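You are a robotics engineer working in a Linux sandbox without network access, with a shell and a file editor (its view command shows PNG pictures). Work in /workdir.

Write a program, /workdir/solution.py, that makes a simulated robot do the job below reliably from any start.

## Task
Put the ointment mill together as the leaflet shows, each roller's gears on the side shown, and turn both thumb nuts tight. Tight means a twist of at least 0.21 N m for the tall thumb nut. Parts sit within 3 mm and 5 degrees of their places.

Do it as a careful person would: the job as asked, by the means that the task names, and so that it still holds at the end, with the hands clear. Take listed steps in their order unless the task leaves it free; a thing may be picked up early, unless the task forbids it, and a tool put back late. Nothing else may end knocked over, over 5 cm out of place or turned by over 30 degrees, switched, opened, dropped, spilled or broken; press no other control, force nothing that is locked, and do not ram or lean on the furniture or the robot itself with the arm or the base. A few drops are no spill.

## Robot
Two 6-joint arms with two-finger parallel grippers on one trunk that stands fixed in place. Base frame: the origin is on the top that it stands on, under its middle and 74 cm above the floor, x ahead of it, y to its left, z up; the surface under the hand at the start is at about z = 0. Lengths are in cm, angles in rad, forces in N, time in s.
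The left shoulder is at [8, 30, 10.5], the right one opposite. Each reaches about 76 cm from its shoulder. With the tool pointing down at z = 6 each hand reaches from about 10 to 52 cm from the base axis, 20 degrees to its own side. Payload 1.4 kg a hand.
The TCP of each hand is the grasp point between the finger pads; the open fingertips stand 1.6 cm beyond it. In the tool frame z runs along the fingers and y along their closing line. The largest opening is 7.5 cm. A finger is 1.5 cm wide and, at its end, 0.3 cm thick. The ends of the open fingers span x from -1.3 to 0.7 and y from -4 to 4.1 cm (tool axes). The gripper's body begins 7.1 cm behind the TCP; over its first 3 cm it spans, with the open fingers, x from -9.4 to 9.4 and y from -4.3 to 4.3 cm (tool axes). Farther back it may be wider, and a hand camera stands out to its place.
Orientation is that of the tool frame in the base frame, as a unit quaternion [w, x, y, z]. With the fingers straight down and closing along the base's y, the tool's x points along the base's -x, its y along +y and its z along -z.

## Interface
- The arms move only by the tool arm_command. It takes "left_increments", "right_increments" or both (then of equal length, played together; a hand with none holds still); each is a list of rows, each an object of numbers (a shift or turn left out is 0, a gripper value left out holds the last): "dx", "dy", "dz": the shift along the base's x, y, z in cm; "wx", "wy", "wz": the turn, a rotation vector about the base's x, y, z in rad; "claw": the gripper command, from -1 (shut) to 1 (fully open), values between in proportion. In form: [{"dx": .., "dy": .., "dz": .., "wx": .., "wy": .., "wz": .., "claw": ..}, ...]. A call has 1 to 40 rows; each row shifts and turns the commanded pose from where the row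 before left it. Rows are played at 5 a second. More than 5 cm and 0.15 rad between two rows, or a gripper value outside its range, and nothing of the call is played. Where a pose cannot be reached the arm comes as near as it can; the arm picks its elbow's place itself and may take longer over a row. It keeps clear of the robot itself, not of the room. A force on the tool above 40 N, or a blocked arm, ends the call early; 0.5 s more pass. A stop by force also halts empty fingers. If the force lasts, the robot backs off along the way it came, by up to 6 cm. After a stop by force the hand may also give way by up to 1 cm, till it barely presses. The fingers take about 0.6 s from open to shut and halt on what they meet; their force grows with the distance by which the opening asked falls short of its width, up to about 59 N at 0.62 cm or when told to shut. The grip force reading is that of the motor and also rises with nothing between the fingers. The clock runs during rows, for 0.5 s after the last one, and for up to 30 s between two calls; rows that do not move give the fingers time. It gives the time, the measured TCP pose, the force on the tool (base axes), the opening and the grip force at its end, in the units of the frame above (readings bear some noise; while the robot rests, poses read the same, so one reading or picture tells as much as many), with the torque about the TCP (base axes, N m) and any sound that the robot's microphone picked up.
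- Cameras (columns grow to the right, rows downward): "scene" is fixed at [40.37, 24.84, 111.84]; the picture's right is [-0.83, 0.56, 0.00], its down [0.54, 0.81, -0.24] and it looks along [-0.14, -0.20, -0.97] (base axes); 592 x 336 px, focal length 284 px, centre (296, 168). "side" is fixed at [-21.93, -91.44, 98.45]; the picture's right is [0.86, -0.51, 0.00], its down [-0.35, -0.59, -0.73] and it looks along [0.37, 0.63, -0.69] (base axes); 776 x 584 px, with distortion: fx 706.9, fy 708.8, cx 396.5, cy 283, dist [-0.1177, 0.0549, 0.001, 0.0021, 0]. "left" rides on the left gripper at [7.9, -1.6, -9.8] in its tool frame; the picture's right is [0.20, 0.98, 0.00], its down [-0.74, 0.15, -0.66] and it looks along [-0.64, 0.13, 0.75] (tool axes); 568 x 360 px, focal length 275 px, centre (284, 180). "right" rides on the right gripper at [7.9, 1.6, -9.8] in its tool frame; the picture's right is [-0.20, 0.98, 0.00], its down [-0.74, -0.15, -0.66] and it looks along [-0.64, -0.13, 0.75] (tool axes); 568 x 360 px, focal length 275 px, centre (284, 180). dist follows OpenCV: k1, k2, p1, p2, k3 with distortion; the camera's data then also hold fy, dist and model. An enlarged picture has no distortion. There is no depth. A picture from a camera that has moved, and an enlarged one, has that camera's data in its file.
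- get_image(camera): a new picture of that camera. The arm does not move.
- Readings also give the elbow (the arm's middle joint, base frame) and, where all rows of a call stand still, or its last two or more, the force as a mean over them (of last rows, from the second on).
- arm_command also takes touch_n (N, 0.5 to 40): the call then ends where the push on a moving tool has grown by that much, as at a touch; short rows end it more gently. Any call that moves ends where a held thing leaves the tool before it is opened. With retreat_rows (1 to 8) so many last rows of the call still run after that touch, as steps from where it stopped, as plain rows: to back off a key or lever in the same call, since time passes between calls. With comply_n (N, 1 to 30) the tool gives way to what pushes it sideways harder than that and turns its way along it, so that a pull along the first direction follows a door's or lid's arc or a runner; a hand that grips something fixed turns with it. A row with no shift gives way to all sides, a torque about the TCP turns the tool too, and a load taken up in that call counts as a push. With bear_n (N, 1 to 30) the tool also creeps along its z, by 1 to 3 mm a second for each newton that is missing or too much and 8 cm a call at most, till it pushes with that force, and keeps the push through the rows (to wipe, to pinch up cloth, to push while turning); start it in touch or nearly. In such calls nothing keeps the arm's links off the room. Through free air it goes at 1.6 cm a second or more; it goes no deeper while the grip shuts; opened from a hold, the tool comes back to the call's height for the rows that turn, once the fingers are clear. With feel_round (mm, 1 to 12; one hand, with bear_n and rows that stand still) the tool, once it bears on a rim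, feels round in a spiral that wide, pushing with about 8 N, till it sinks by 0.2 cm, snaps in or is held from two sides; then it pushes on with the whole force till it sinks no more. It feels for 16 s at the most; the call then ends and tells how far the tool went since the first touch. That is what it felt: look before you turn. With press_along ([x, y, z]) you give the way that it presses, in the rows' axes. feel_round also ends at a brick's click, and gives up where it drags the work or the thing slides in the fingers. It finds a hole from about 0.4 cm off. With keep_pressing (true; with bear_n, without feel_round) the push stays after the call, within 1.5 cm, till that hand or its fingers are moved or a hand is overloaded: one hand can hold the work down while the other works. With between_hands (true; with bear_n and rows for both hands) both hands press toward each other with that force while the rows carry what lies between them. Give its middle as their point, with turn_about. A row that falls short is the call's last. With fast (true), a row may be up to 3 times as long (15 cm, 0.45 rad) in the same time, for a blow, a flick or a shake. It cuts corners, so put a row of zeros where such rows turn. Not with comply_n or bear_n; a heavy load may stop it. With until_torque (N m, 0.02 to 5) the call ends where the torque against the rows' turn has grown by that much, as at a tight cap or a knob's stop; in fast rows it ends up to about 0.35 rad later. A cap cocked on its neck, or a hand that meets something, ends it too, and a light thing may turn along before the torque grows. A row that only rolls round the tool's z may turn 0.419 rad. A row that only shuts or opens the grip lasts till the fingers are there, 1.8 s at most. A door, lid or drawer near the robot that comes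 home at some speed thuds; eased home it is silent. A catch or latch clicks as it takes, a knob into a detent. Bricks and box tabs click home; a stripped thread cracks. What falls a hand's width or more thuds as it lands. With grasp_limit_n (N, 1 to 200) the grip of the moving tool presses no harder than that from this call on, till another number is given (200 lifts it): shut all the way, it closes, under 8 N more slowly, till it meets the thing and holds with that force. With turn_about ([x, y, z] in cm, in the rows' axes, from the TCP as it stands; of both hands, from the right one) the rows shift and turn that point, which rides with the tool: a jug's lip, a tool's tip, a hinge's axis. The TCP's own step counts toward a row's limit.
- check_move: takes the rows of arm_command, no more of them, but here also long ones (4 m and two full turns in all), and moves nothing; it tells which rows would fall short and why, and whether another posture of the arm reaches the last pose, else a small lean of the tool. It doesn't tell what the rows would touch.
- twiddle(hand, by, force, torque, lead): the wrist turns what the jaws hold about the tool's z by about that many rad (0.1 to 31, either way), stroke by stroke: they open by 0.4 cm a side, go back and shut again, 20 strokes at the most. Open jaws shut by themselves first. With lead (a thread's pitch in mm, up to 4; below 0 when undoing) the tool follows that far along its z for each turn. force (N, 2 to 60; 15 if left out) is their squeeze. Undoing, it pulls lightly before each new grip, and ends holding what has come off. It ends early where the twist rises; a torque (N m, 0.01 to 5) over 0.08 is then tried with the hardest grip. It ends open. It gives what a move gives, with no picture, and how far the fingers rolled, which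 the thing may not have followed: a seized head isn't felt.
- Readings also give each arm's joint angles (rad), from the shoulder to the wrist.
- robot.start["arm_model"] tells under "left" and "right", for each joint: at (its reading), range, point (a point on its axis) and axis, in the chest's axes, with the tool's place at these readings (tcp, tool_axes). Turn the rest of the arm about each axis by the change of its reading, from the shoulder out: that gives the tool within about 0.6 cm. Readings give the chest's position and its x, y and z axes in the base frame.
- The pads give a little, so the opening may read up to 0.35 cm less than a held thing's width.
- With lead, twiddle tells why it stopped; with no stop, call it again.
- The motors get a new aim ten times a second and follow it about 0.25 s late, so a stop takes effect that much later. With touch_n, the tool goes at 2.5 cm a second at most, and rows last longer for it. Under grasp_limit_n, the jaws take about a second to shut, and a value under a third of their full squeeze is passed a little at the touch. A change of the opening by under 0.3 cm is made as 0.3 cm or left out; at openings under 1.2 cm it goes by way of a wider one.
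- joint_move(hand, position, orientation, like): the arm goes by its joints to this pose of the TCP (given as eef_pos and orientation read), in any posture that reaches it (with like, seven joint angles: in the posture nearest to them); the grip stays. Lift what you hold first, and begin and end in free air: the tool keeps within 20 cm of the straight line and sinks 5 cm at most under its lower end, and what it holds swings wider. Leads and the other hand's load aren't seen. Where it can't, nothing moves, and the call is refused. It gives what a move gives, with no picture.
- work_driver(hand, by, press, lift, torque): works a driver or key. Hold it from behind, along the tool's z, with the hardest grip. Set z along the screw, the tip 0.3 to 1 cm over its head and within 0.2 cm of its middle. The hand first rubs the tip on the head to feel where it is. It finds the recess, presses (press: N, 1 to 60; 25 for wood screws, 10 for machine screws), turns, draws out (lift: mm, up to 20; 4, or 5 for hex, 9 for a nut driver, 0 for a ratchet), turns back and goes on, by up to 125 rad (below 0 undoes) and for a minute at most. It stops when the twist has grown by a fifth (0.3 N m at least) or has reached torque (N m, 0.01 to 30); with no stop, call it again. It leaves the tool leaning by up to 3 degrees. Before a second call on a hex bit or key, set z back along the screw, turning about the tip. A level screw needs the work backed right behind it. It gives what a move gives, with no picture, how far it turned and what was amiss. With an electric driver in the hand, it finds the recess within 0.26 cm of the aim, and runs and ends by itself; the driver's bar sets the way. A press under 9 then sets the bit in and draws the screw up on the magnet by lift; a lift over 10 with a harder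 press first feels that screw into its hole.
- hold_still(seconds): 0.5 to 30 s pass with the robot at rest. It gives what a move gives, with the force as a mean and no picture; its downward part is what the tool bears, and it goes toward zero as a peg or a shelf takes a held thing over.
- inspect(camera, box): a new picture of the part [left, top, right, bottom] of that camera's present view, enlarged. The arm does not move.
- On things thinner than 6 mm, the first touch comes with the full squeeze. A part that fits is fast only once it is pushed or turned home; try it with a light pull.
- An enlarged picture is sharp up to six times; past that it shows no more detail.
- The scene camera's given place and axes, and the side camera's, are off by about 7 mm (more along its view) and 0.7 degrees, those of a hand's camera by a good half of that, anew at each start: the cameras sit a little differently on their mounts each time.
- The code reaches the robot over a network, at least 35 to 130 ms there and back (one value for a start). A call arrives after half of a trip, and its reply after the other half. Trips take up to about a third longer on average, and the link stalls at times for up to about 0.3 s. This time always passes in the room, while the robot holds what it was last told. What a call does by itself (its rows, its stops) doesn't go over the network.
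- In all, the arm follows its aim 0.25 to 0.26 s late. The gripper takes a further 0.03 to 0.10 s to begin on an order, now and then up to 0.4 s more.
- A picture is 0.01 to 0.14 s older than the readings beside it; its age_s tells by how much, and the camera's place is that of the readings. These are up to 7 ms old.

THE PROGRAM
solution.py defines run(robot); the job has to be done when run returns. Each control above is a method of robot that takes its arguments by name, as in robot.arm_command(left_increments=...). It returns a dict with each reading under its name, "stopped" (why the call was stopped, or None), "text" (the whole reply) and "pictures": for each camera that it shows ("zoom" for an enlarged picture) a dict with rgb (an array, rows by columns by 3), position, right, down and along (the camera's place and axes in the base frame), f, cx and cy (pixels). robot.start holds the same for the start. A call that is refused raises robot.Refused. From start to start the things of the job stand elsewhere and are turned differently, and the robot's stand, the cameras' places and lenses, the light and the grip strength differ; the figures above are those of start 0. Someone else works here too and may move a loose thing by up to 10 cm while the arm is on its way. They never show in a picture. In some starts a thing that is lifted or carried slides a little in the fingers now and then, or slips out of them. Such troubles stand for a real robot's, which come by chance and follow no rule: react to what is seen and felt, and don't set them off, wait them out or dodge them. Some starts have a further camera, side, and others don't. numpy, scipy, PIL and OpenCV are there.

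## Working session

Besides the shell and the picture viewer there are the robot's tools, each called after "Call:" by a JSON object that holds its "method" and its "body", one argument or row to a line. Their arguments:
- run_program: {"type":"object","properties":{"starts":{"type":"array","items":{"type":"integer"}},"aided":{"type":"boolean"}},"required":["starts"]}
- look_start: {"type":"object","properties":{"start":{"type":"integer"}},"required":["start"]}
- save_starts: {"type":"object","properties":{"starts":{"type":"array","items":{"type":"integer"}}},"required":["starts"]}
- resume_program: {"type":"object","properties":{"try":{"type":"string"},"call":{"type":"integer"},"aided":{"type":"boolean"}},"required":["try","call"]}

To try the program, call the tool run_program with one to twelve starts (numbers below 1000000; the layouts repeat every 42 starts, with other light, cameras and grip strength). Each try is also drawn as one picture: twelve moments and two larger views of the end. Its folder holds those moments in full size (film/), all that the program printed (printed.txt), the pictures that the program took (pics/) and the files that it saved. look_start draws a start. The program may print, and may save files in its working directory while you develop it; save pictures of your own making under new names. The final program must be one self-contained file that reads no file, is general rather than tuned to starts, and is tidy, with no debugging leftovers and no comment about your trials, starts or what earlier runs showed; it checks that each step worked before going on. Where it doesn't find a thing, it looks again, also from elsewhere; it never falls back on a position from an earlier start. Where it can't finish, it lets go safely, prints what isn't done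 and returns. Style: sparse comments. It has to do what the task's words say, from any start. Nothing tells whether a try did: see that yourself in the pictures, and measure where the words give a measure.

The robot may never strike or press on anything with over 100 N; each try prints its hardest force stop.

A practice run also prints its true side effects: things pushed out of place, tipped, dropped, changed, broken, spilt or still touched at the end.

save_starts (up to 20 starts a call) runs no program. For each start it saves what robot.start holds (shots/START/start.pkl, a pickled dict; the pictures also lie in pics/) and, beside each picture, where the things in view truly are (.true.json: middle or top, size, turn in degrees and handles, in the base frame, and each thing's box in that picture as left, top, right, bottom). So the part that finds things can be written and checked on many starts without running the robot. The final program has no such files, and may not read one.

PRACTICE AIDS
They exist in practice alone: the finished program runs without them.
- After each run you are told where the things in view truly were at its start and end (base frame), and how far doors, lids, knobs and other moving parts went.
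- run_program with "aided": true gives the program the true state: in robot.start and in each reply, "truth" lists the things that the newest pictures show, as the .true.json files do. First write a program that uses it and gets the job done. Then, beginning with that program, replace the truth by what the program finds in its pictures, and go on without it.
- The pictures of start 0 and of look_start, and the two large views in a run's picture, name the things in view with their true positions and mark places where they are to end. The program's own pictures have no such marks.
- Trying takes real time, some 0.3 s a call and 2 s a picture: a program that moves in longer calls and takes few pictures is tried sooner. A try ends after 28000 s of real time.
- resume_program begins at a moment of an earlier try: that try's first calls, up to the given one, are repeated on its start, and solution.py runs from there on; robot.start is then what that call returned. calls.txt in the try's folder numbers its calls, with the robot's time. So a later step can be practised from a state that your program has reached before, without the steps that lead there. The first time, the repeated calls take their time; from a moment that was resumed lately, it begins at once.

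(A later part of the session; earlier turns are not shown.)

```bash
cd /workdir; cat runs/011_start1/log.txt; grep "rows 1" runs/011_start2/log.txt
```

```text
joint 0 rows 1 amp [ 6  8 10 12 14 16 18 20] + [ 2.4  0.3  1.3  1.1 -0.3  0.5  0.3 -0.8] - [ 0.8 -0.5 -0.5 -0.8  0.   0.5 -0.3 -5. ] other mm [0.  0.2]
joint 0 rows 2 amp [ 6  8 10 12 14 16 18 20] + [-0.8 -0.3 -0.3 -0.8  0.   3.4  3.9  7.1] - [-0.3 -0.3  0.  -3.2 -2.1 -3.4 -6.1 -6.6] other mm [0.1 0.4]
joint 1 rows 1 amp [15 20 25 30 35 40 45 50] + [ 0.6 -0.2  0.3  0.3  0.3  0.5  7.7 16. ] - [ 0.   0.  -0.3 -0.3  0.  -0.5 -6.1 -6.6] other mm [0.2 0.7]
joint 1 rows 2 amp [15 20 25 30 35 40 45 50] + [-0.3  1.6  4.6  8.8 13.3 21.8 25.1 26.3] - [  0.   -0.3   0.   -4.1   0.  -10.5 -21.1 -19.2] other mm [0.3 0.9]
joint 2 rows 1 amp [15 20 25 30 35 40 45 50] + [-0.5  0.   0.2  0.4  0.  11.3 22.5 19.3] - [  0.    0.   -0.2  -0.2  -8.7  -7.8  -9.4 -16.4] other mm [0.3 0.7]
joint 2 rows 2 amp [15 20 25 30 35 40 45 50] + [-0.2  0.  14.5 12.4 20.9 19.3 24.7 27.6] - [  0.   -0.2 -12.   -6.3 -13.  -16.5 -12.9 -17.9] other mm [0.5 1.3]
joint 3 rows 1 amp [15 20 25 30 35 40 45 50] + [ 7.3  2.1  4.   3.8  3.   8.4 17.7 12.1] - [  0.    0.   -1.7  -2.6  -8.2  -8.3 -17.3 -15.1] other mm [0.3 1.1]
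joint 3 rows 2 amp [15 20 25 30 35 40 45 50] + [ 6.5  5.7  2.1 11.3  9.7 17.6 20.8 20.2] - [  0.3  -2.4  -3.3  -9.6 -17.4 -16.9 -14.8 -16.1] other mm [0.5 0.8]
joint 4 rows 1 amp [12 16 20 24 28 32 36 40] + [ 1.8  0.   0.6  1.8 -1.2  1.8  1.8  1.8] - [-1.8  0.  -0.6 -1.2  1.8 -4.2 -2.4 -7.8] other mm [0.1 1.5]
joint 4 rows 2 amp [12 16 20 24 28 32 36 40] + [-1.2 -1.2  0.   0.6  6.   6.   7.2 14.4] - [ -0.    1.8  -0.6   0.6  -8.4  -7.8  -8.4 -16.2] other mm [0.1 0.4]
joint 5 rows 1 amp [12 16 20 24 28 32 36 40] + [-0.6 -0.3  3.5  4.6  4.4  6.4  5.9  9.8] - [ -0.5  -0.   -2.9  -4.6  -4.4  -6.9  -7.4 -11.9] other mm [0.  0.3]
joint 5 rows 2 amp [12 16 20 24 28 32 36 40] + [-0.   2.   4.5  6.6  9.   9.8 14.  15.7] - [  0.   -4.7  -1.9  -6.  -11.6 -11.9 -14.5 -12.8] other mm [0.  0.2]
jm 220.0 None [35.24, -57.89, 6.11] [ -6 -14  15  10 -14 -10] [-4.1, 3.7, -1.0] 0.0 []
touch 221.5 stopped in row 4 (right hand): the force on the tool changed by as much as was asked; the commanded pose now lies on the row's line, as far along as the tool got [35.68, -58.38, 5.94] [  -6  -77 -143  204  -16  -10] [-2.0, 1.3, -0.9] 0.0 ["stopped in row 4 (right hand): the force on the tool changed by as much as was asked; the commanded pose now lies on the row's line, as far along as the tool got"]
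zero 222.5 None [35.68, -58.39, 5.94] [  -7  -76 -144  204  -16   -9] [-1.2, 1.4, -1.8] 0.0 []
up2 223.5 None [35.56, -58.32, 7.19] [  -8  -53 -147  194  -14   -9] [-2.4, 1.9, -2.9] 0.0 []
jm 224.3 None [35.75, -58.35, 6.99] [ -5 -13 -19  21 -14  -9] [2.0, -2.2, 3.1] 0.0 []
touch 228.1 None [35.88, -58.54, 0.79] [ -6 -22 -14  16 -14  -8] [-0.3, -1.0, 2.4] 0.0 []
zero 229.1 None [35.96, -58.6, 0.76] [ -6 -22 -13  10 -13  -7] [0.3, -0.6, 2.4] 0.0 []
up2 230.1 None [35.45, -58.09, 0.96] [ -6   1  25 -20 -14  -8] [-3.8, 3.1, -1.4] 0.0 []
jm 231.0 None [35.92, -58.5, 4.6] [ -5  26  16 -37 -14  -9] [-0.5, 0.3, -3.2] 0.0 []
down 232.8 None [35.58, -58.23, 3.07] [ -6   2  -7  13 -13  -8] [2.6, -3.6, 0.6] 0.0 []
down 233.7 None [35.76, -58.4, 2.93] [ -6  -3 -14  13 -14  -9] [1.6, -2.9, 2.2] 0.0 []
down 234.5 None [35.74, -58.39, 2.57] [ -6  -8 -11  13 -14  -9] [1.4, -2.1, 2.5] 0.0 []
down 235.3 None [35.83, -58.48, 2.34] [ -6 -14 -13  12 -14  -8] [1.4, -2.1, 3.3] 0.0 []
down 236.1 None [35.87, -58.49, 2.06] [ -6 -18 -15  15 -14  -9] [-0.3, -2.0, 2.8] 0.0 []
down 236.9 None [35.9, -58.54, 1.77] [ -6 -24 -14  15 -14  -9] [-0.5, -0.6, 3.1] 0.0 []
down 237.7 None [35.93, -58.55, 1.23] [ -6 -21 -18  18 -14  -7] [0.5, -0.9, 2.6] 0.0 []
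jm 238.6 None [36.04, -58.58, 4.65] [ -4  23  19 -47 -14 -10] [-0.5, -0.2, -2.8] 0.0 []
down 240.4 None [35.74, -58.31, 3.39] [ -4  -1 -15  17 -15  -8] [2.0, -2.9, 1.2] 0.0 []
bear 243.0 None [36.84, -58.66, 1.29] [  8  36  18 -80 -15  -9] [-1.2, -1.1, 3.0] 0.0 []
zero 244.0 None [36.87, -58.68, 1.29] [  7  36  18 -81 -13  -8] [0.3, -1.4, 2.5] 0.0 []
up2 245.1 None [36.33, -58.14, 1.46] [   7   50   67 -114  -12  -10] [-3.9, 2.6, -2.2] 0.0 []
jm 245.9 None [36.01, -58.13, 4.49] [  3  27  19 -33 -14  -8] [0.0, 0.2, -3.4] 0.0 []
down 247.7 None [36.0, -58.16, 3.5] [  3  -1 -19  19 -15  -9] [3.7, -1.7, 2.6] 0.0 []
feel 260.3 None [38.45, -58.79, -3.29] [  29  143   41 -217  -14  -27] [-1.1, -1.4, 2.5] 0.0 []
zero 261.3 None [38.45, -58.79, -3.29] [  29  143   41 -217  -14  -27] [-0.2, -1.0, 3.4] 0.0 []
up2 262.4 None [38.13, -58.48, -3.24] [  30  159   94 -267  -14  -26] [-2.9, 1.6, -2.8] 0.0 []
joint 0 rows 1 amp [ 6  8 10 12 14 16 18 20] + [2.9 0.8 0.  0.3 0.3 0.8 0.8 1.1] - [ 1.1  0.5  0.  -0.5 -0.5 -0.8 -0.8 -1.1] other mm [0.  0.4]
joint 1 rows 1 amp [15 20 25 30 35 40 45 50] + [ 0.   0.   0.3  0.   1.4  7.6 12.3 16.6] - [-0.3 -0.3  0.  -0.3  0.2 -0.3 -2.8 -8.3] other mm [0.3 0.5]
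joint 2 rows 1 amp [15 20 25 30 35 40 45 50] + [-0.9  0.   1.5  9.  10.4 14.9 15.5 24.9] - [  0.    0.5   0.   -4.3  -2.3  -4.  -10.7 -12.8] other mm [0.3 0.8]
joint 3 rows 1 amp [15 20 25 30 35 40 45 50] + [ 0.1  4.7  2.5  2.  11.8  8.1 14.9 17.4] - [  0.   -0.9  -3.3  -8.7  -6.7 -10.3 -15.1 -17.4] other mm [0.3 0.8]
joint 4 rows 1 amp [12 16 20 24 28 32 36 40] + [-1.2  1.2  1.2  0.6  1.2  1.2  1.8  4.2] - [ 1.2 -2.4  0.6 -1.2 -0.6 -2.4 -3.6 -4.2] other mm [0.  0.6]
joint 5 rows 1 amp [12 16 20 24 28 32 36 40] + [0.4 0.7 0.  2.2 2.1 4.3 4.8 9.3] - [-0.7 -1.   0.5 -1.1 -3.5 -6.9 -4.  -9. ] other mm [0.  0.3]
```

```bash
cd /workdir && ls && ls dev src && cat src/a_base.py && cat src/b_geom.py
```

```text
dev
pics
runs
shots
solution.py
src
start0
dev:
ds.py
e1.py
e2.py
e3.py
e4.py
e5.py
e6.py
eng.py
g1.py
g2.py
he.pkl
he.py
he2.py
he3.py
he4.py
k0.py
kin0.py
lay.py
m.png
m1.py
m2.png
m2.py
mont.py
pf.py
pf2.py
pf3.py
v1.py
v2.py
v3.py

src:
a_base.py
b_geom.py
"""Assembles the ointment mill: pan, three rollers, two bars, hopper, two thumb nuts, chute."""
import itertools

import cv2
import numpy as np
from scipy.spatial.transform import Rotation

cv2.setNumThreads(1)
PI = np.pi
EX, EY, EZ = np.eye(3)
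norm = np.linalg.norm


class Trouble(Exception):
    """A step did not work."""


# ---------------------------------------------------------------- poses

def rx(a):
    c, s = np.cos(a), np.sin(a)
    return np.array([[1, 0, 0], [0, c, -s], [0, s, c]])


def ry(a):
    c, s = np.cos(a), np.sin(a)
    return np.array([[c, 0, s], [0, 1, 0], [-s, 0, c]])


def rz(a):
    c, s = np.cos(a), np.sin(a)
    return np.array([[c, -s, 0], [s, c, 0], [0, 0, 1]])


def rot(v):
    return cv2.Rodrigues(np.array(v, float))[0]


def rotvec(R):
    return Rotation.from_matrix(R[:3, :3]).as_rotvec()


def pose(R=None, p=(0, 0, 0)):
    T = np.eye(4)
    T[:3, 3] = p
    if R is not None:
        T[:3, :3] = R
    return T


def shift(x=0.0, y=0.0, z=0.0):
    return pose(p=(x, y, z))


def inv(T):
    return pose(T[:3, :3].T, -T[:3, :3].T @ T[:3, 3])


def apply(T, P):
    return np.asarray(P, float) @ T[:3, :3].T + T[:3, 3]


def unit(v):
    v = np.asarray(v, float)
    return v / np.maximum(norm(v, axis=-1, keepdims=True), 1e-12)


def wrap(a):
    return (a + PI) % (2 * PI) - PI


def yaw_of(T):
    return np.arctan2(T[1, 0] - T[0, 1], T[0, 0] + T[1, 1])


def nudge(d):
    """The pose given by a shift d[:3] and a rotation vector d[3:]."""
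    return pose(rot(d[3:]), d[:3])


def gap(A, B):
    """The nudge, in the axes of A, that leads from A to B."""
    D = inv(A) @ B
    return np.r_[D[:3, 3], rotvec(D)]


def about(point, R):
    return pose(R, point - R @ point)


# ---------------------------------------------------------------- solid models

class Solid:
    """A convex polygon drawn out along an axis; its coordinates are the two axes that follow."""

    def __init__(self, polygon, axis, lo, hi, bevel=0.03, smooth=False, drawn=True):
        polygon = np.array(polygon, float)
        after = np.roll(polygon, -1, 0)
        if (polygon[:, 0] * after[:, 1] - polygon[:, 1] * after[:, 0]).sum() < 0:
            polygon = polygon[::-1]
        lo, hi = sorted((lo, hi))
        w, u, v = np.roll(np.eye(3), -axis, 0)
        ring = polygon @ np.array([u, v])
        after = np.roll(ring, -1, 0)
        sides = unit(np.cross(after - ring, w))
        self.corners = np.vstack([ring + lo * w, ring + hi * w])
        self.normals = np.vstack([sides, -w, w])
        self.offsets = np.r_[(sides * ring).sum(1), -lo, hi]
        self.edges = []
        for i in range(len(ring) if drawn else 0):
            crease = not smooth and sides[i] @ sides[i - 1] < 0.8
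            self.edges += [(ring[i] + lo * w, after[i] + lo * w, sides[i], -w, True, bevel),
                           (ring[i] + hi * w, after[i] + hi * w, sides[i], w, True, bevel),
                           (ring[i] + lo * w, ring[i] + hi * w, sides[i], sides[i - 1], crease, bevel)]


def box(x, y, z, **options):
    return Solid([(x[0], y[0]), (x[1], y[0]), (x[1], y[1]), (x[0], y[1])], 2, *z, **options)


def circle(centre, radius, n):
    a = np.arange(n) * 2 * PI / n
    return np.c_[np.cos(a), np.sin(a)] * radius * (1 + 2.5 / n ** 2) + centre


def drum(centre, radius, axis, lo, hi, **options):
    return Solid(circle(centre, radius, 16 if radius < 0.8 else 32), axis, lo, hi, smooth=True, **options)


def rim(centre, radius, z):
    """The edges round the mouth of an upright hole."""
    ring = np.c_[circle(centre, radius, 14), np.full(14, z)]
    return [(a, b, EZ, EZ, True, 0.0) for a, b in zip(ring, np.roll(ring, -1, 0))]


class Model:
    """A union of solids, with points strewn along its edges."""

    def __init__(self, solids, extra=(), step=0.3):
        self.solids = solids
        self.normals = np.vstack([s.normals for s in solids])
        self.offsets = np.concatenate([s.offsets for s in solids])
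        self.first = np.cumsum([0] + [len(s.offsets) for s in solids[:-1]])
        self.corners = np.vstack([s.corners for s in solids])
        self.lo, self.hi = self.corners.min(0), self.corners.max(0)
        self.middle, self.radius = (self.lo + self.hi) / 2, norm(self.hi - self.lo) / 2
        rows = []
        for k, (a, b, n1, n2, crease, bevel) in enumerate([e for s in solids for e in s.edges] + list(extra)):
            length = norm(b - a)
            n = max(1, round(length / step / max(1.0, (length / 3) ** 0.5)))
            rows += [np.r_[a + (b - a) * (i + 0.5) / n, (b - a) / length, n1, n2, crease, bevel, k] for i in range(n)]
        rows = np.array(rows).reshape(-1, 15)
        p, n1, n2 = rows[:, :3], rows[:, 6:9], rows[:, 9:12]
        dot = (n1 * n2).sum(1, keepdims=True)
        buried = [self.depth(p + 0.04 * unit(a - dot * b) + lift * b) > 0
                  for a, b in ((n1, n2), (n2, n1)) for lift in (-0.01, 0.01)]
        seam = (buried[0] & ~buried[1]) | (buried[2] & ~buried[3]) | (buried[1] & buried[3] & buried[0] & buried[2])
        rows = rows[~seam | (dot[:, 0] > 0.999)]
        self.p, self.t, self.n1, self.n2 = (rows[:, i:i + 3] for i in (0, 3, 6, 9))
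        self.crease, self.bevel, self.edge = rows[:, 12] > 0, rows[:, 13:14], rows[:, 14].astype(int)

    def depth(self, P):
        """How far points lie inside; outside it is below 0 and at most the distance."""
        out = np.asarray(P) @ self.normals.T - self.offsets
        return -np.maximum.reduceat(out, self.first, axis=1).min(1)

    def hides(self, eye, P, slack=0.12, grow=0.0):
        """Which of the points it covers, seen from the eye."""
        ray = eye - P
        length = norm(ray, axis=1)
        ray = ray / length[:, None]
        hidden = np.zeros(len(P), bool)
        near = np.flatnonzero(norm(np.cross(ray, self.middle - P), axis=1) < self.radius + grow)
        room = (self.offsets + grow - 0.004 - P[near] @ self.normals.T).astype(np.float32)
        rate = (ray[near] @ self.normals.T).astype(np.float32)
        t = room / np.where(rate == 0, np.float32(1e-9), rate)
        enter = np.maximum.reduceat(np.where(rate < 0, t, -np.inf), self.first, axis=1)
        leave = np.minimum.reduceat(np.where(rate >= 0, t, np.inf), self.first, axis=1)
        hidden[near] = (np.maximum(enter, slack) < np.minimum(leave, length[near, None])).any(1)
        return hidden

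    def outline(self, eye):
        """Points, directions and numbers of the edges that show from the eye."""
        view = eye - self.p
        f1, f2 = (view * self.n1).sum(1) > 0, (view * self.n2).sum(1) > 0
        i = np.flatnonzero((f1 != f2) | (f1 & self.crease))
        i = i[~self.hides(eye, self.p[i])]
        n1, n2, t, r = self.n1[i], self.n2[i], self.t[i], self.bevel[i]
        across = unit(np.cross(t, view[i]))
        sign = np.where((across * (n1 + n2)).sum(1, keepdims=True) < 0, -1, 1)
        out = np.where((f1 != f2)[i, None], across * sign, unit(n1 + n2))
        p = self.p[i] + r * (out - (n1 + n2) / (1 + (n1 * n2).sum(1, keepdims=True)))
        return p, t * sign, self.edge[i]
```

```bash
cd /workdir && cat dev/kin0.py && cat dev/eng.py && cat dev/ds.py dev/lay.py dev/mont.py
```

```text
import numpy as np, time, pickle, os
import cv2
from scipy.spatial.transform import Rotation as Ro
np.set_printoptions(precision=3,suppress=True,linewidth=170)
def rx(a): c,s=np.cos(a),np.sin(a); return np.array([[1,0,0],[0,c,-s],[0,s,c]])
def ry(a): c,s=np.cos(a),np.sin(a); return np.array([[c,0,s],[0,1,0],[-s,0,c]])
def rz(a): c,s=np.cos(a),np.sin(a); return np.array([[c,-s,0],[s,c,0],[0,0,1]])
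def pose(R=None,p=(0,0,0)):
    T=np.eye(4); T[:3,3]=p
    if R is not None: T[:3,:3]=R
    return T
def inv(T): return pose(T[:3,:3].T,-T[:3,:3].T@T[:3,3])
def rotvec(R): return Ro.from_matrix(R).as_rotvec()
def rot(v): return Ro.from_rotvec(v).as_matrix()
DOWN=np.diag([-1.,1,-1])
SIDE={'left':1,'right':-1}
WR=np.array([-4.4,0,-16.63])
LO=np.array([-2.5,-1.53,0.04,-1.53,-1.53,-2.05]);HI=np.array([2.5,2.05,3.05,1.53,1.53,2.05])
def fk(h,a):
    R=rz(a[0]); p=np.array([6,30*SIDE[h],10.5])+R@[2,0,0]
    R=R@ry(a[1]); p=p+R@[0,0,26.4]
    R=R@ry(a[2]-np.pi/2); p=p+R@[24.5,0,6]
    R=R@ry(a[3]-np.pi/2); p=p+R@[0,0,-7.4]
    R=R@rx(a[4])@rz(a[5])@DOWN
    return pose(R,p-R@WR)
def ik(h,T):
    R=T[:3,:3]; w=T[:3,3]+R@WR-[6,30*SIDE[h],10.5]
    a1=np.arctan2(w[1],w[0]); M=rz(-a1)@R@DOWN
    a5=np.arcsin(np.clip(-M[1,2],-1,1)); th=np.arctan2(M[0,2],M[2,2]); a6=np.arctan2(M[1,0],M[1,1])
    r=np.hypot(w[0],w[1])-2+7.4*np.sin(th); z=w[2]+7.4*np.cos(th)
    L1,L2=26.4,np.hypot(24.5,6); c=(r*r+z*z-L1*L1-L2*L2)/(2*L1*L2)
    if abs(c)>1: return None
    e=np.arccos(c); a2=np.arctan2(r,z)-np.arctan2(L2*np.sin(e),L1+L2*c)
    a3=e+np.arctan2(6,24.5)
    return np.array([a1,a2,a3,th+np.pi-a2-a3,a5,a6])
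def ok(a,m=0.0): return a is not None and (a>LO+m).all() and (a<HI-m).all()
def joints(r,h):
    q=r[h+'_joint angles']; s=SIDE[h]
    return np.array([-s*q[0],q[1],q[3],q[4],s*(q[5]-np.pi/2),s*q[6]])
def tool(r,h):
    w,x,y,z=r[h+'_orientation']
    return pose(Ro.from_quat([x,y,z,w]).as_matrix(),r[h+'_eef_pos'])
def campose(p):
    U,_,V=np.linalg.svd(np.array([p['right'],p['down'],p['along']]).T)
    return pose(U@V,p['position'])
def row(A,B):
    d=B[:3,3]-A[:3,3]; w=rotvec(B[:3,:3]@A[:3,:3].T)
    return dict(zip(('dx','dy','dz','wx','wy','wz'),map(float,[*d,*w])))
def jpath(h,a,b,step=3.0,ang=0.12):
    n=1
    while True:
        P=[fk(h,a+(b-a)*t) for t in np.linspace(0,1,n+1)]
        m=max(max(np.linalg.norm(B[:3,3]-A[:3,3])/step,np.linalg.norm(rotvec(B[:3,:3]@A[:3,:3].T))/ang) for A,B in zip(P,P[1:]))
        if m<=1: return [row(A,B) for A,B in zip(P,P[1:])]
        n=max(n+1,int(n*m))
def look_at(h,X,target,eye,seed=None):
    from scipy.optimize import least_squares
    target=np.array(target,float);eye=np.array(eye,float)
    def res(a):
        C=fk(h,a)@X; c=inv(C)@[*target,1]; c=c[:3]/np.linalg.norm(c[:3])
        return np.r_[C[:3,3]-eye,60*(c-np.array([0,-.3,.954])),0.5*a[4],0.3*a[5]]
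    best=None
    for a6 in (-1.5,0,1.5):
        a0=np.array([np.arctan2(eye[1]-30*SIDE[h],eye[0]-6),.3,1.2,.8,0,a6])
        s=least_squares(res,a0,bounds=(LO+.08,HI-.08))
        if best is None or s.cost<best.cost: best=s
    return best.x,best.cost
import sys,pickle,time,os,glob
sys.path.insert(0,'/workdir/dev')
for f in ('a_base','b_geom'): exec(open(f'/workdir/src/{f}.py').read())
from ds import load,STARTS,mont,campose,tool,joints
def proj(p,P): return P[:,:2]/P[:,2:]*p['f']+[p['cx'],p['cy']]
def profiles(img,uv,n,R):
    s=np.arange(-R-1,R+2,dtype=np.float32); t=np.c_[-n[:,1],n[:,0]]
    out=0
    for k in (-1.5,0,1.5):
        Q=(uv[:,None]+k*t[:,None]+s[None,:,None]*n[:,None]-.5).astype(np.float32)
        out=out+cv2.remap(img,Q[...,0],Q[...,1],cv2.INTER_LINEAR,borderMode=cv2.BORDER_REPLICATE)/3
    return norm(out[:,2:]-out[:,:-2],axis=2)/2
def prep(p):
    if 'img' not in p: p['img']=cv2.GaussianBlur(p['rgb'].astype(np.float32),(0,0),.7)
    return p['img']
def match(p,M,T,R):
    P,t,e=M.outline(inv(T)[:3,3]); Pc=apply(T,P); uv=proj(p,Pc); d=unit(proj(p,apply(T,P+.01*t))-uv); n=np.c_[d[:,1],-d[:,0]]
    H,W=p['rgb'].shape[:2]
    k=(uv>2).all(1)&(uv<[W-2,H-2]).all(1)&(Pc[:,2]>1); P,uv,n,e=P[k],uv[k],n[k],e[k]
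    g=profiles(prep(p),uv,n,R); s=np.arange(-R,R+1)
    pk=np.zeros_like(g,bool); pk[:,1:-1]=(g[:,1:-1]>=g[:,:-2])&(g[:,1:-1]>g[:,2:])
    sc=pk*np.minimum(g,12)*np.exp(-.5*(s/(R*.5))**2); j=sc.argmax(1).clip(1,2*R-1); i=np.arange(len(j))
    a,b,c=g[i,j-1],g[i,j],g[i,j+1]; off=s[j]+(.5*(a-c)/np.minimum(a-2*b+c,-1e-6)).clip(-.5,.5)
    w=np.clip((b-1.5)/6,0,1)*pk[i,j]
    return P,uv,n,off,w,e
def jac(p,T,P,n):
    Pc=apply(T,P); z=Pc[:,2:]
    g=np.c_[n,-(n*Pc[:,:2]).sum(1,keepdims=True)/z]*p['f']/z; g=g@T[:3,:3]
    return np.c_[g,np.cross(P,g)]
def coarse(p,M,T,R):
    P,t,e=M.outline(inv(T)[:3,3]); uv=proj(p,apply(T,P)); d=unit(proj(p,apply(T,P+.01*t))-uv); n=np.c_[d[:,1],-d[:,0]]
    im=cv2.GaussianBlur(prep(p),(0,0),2.5); gx=cv2.Sobel(im,-1,1,0)/8; gy=cv2.Sobel(im,-1,0,1)/8
    a,b,c=(gx*gx).sum(2),(gx*gy).sum(2),(gy*gy).sum(2); m=a+c+4; c2,s2=(a-c)/m,2*b/m
    H,W=m.shape; best=(-1e9,)
    k=slice(None,None,max(1,len(uv)//300)); uv,n=uv[k],n[k]
    S=np.array(list(itertools.product(range(-R,R+1,3),repeat=2)))
    Q=(uv[None]+S[:,None]).astype(int); x,y=Q[...,0].clip(0,W-1),Q[...,1].clip(0,H-1)
    sc=(c2[y,x]*(n[:,0]**2-n[:,1]**2)+s2[y,x]*2*n[:,0]*n[:,1]).mean(1); s=S[sc.argmax()]
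    c=apply(T,M.middle); return shift(*(s*c[2]/p['f']))@T,sc.max()
def fit(p,M,T,sig,Rs=(10,8,6,4,4,3,3)):
    T0=T
    for R in Rs:
        P,uv,n,off,w,e=match(p,M,T,R); J=jac(p,T,P,n); d=np.zeros(6); L=np.diag(1/np.array(sig)**2)
        for it in range(4):
            ww=w/(1+((off-J@d)/(R*.25))**2)/(R*.5)**2
            d=np.linalg.solve(J.T@(J*ww[:,None])+L,J.T@(ww*off)+L@gap(T,T0))
        T=T@nudge(d)
    return T,((abs(off-J@d)<1.2)&(w>.1)).mean()
def draw(p,M,T,k=1,crop=True):
    im=cv2.resize(p['rgb'][...,::-1],None,fx=k,fy=k,interpolation=cv2.INTER_CUBIC); im=((im/255.)**.75*255).astype(np.uint8)
    P,uv,n,off,w,e=match(p,M,T,3)
    for q,o,ww in zip(uv,off,w): cv2.circle(im,tuple(int(v) for v in (q*k-.5)*16),14,(0,255,0) if abs(o)<1.2 and ww>.1 else (0,0,255),-1,cv2.LINE_AA,4)
    if crop:
        a=(uv.min(0)*k-15).clip(0).astype(int);b=(uv.max(0)*k+15).astype(int); im=im[a[1]:b[1],a[0]:b[0]]
    return im
def views(name,cams=('side','scene'),yaw0=0):
    out=[]
    for s in STARTS:
        D=load(s)
        for p in D['pics']:
            if p['tag'][0] in cams and p['tag']!='scene' and name in p['tag'][2]:
                t=D['truth'][p['tag'][1]]
                p['T']=inv(campose(p))@pose(rz(np.radians(t['yaw']+yaw0)),[*t['centre'][:2],0]); p['s']=s; out.append(p)
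    return out
def rect(p,T,o,u,v,ur,vr,k=40):
    U,V=np.meshgrid(np.arange(ur[0],ur[1],1/k),np.arange(vr[1],vr[0],-1/k))
    P=np.array(o)+U.reshape(-1,1)*u+V.reshape(-1,1)*v; q=(proj(p,apply(T,P))-.5).astype(np.float32).reshape(*U.shape,2)
    im=cv2.remap(p['rgb'][...,::-1].copy(),q[...,0],q[...,1],cv2.INTER_CUBIC); im=((im/255.)**.7*255).astype(np.uint8)
    for a in range(int(np.ceil(ur[0])),int(ur[1])+1):
        cv2.putText(im,str(a),(int((a-ur[0])*k)-4,12),0,.4,(0,255,255),1)
        for b in range(int(np.ceil(vr[0])),int(vr[1])+1):
            cv2.drawMarker(im,(round((a-ur[0])*k),round((vr[1]-b)*k)),(0,0,255),cv2.MARKER_CROSS,5,1)
    for b in range(int(np.ceil(vr[0])),int(vr[1])+1): cv2.putText(im,str(b),(2,int((vr[1]-b)*k)+4),0,.4,(0,255,255),1)
    return im
import sys; sys.path.insert(0,'/workdir/dev')
from kin0 import *
from mont import mont
STARTS=[0,2,5,8,13,17,20,38]
def load(s,run='009'):
    D=pickle.load(open(f'/workdir/runs/{run}_start{s}/data.pkl','rb'))
    for p in D['pics']: p['rgb']=cv2.imdecode(p['rgb'],1)
    return D
import json,glob,pickle,numpy as np
def truth(s):
    T={}
    for f in sorted(glob.glob(f'/workdir/shots/{s}/pics/*.true.json')):
        for t in json.load(open(f))['things']:
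            T[(t['name'],tuple(t.get('centre',t.get('top',()))))]=t
    return list(T.values())
if __name__=='__main__':
  for s in range(44):
    d=pickle.load(open(f'shots/{s}/start.pkl','rb'))
    print('==',s,[(c,p['rgb'].shape[:2],p['f'],np.round(p['position']).tolist()) for c,p in d['pictures'].items()])
    print('   '+'; '.join(f"{t['name'].replace(' geared roller','').replace('ointment mill ','').replace('roller draining ','').replace('tall thumb ','').replace('bearing ','')} {t['centre'][0]:.0f},{t['centre'][1]:.0f} {t['yaw']:.0f}" for t in truth(s)))
import sys,cv2,numpy as np
def mont(ims,cols,out='/workdir/dev/m.png',scale=1.0):
    H=max(i.shape[0] for i in ims);W=max(i.shape[1] for i in ims)
    rows=-(-len(ims)//cols); M=np.zeros((rows*H,cols*W,3),np.uint8)
    for k,i in enumerate(ims): M[k//cols*H:k//cols*H+i.shape[0],k%cols*W:k%cols*W+i.shape[1]]=i
    if scale!=1: M=cv2.resize(M,None,fx=scale,fy=scale,interpolation=cv2.INTER_AREA if scale<1 else cv2.INTER_CUBIC)
    cv2.imwrite(out,M)
if __name__=='__main__':
    cols=int(sys.argv[1]); sc=float(sys.argv[2]); flip=sys.argv[3]=='1'
    ims=[]
    for f in sys.argv[4:]:
        i=cv2.imread(f)
        if flip: i=i[::-1,::-1].copy()
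        cv2.putText(i,f.split('/')[-1][:-4],(3,14),0,.5,(0,255,255),1); ims.append(i)
    mont(ims,cols,scale=sc)
```

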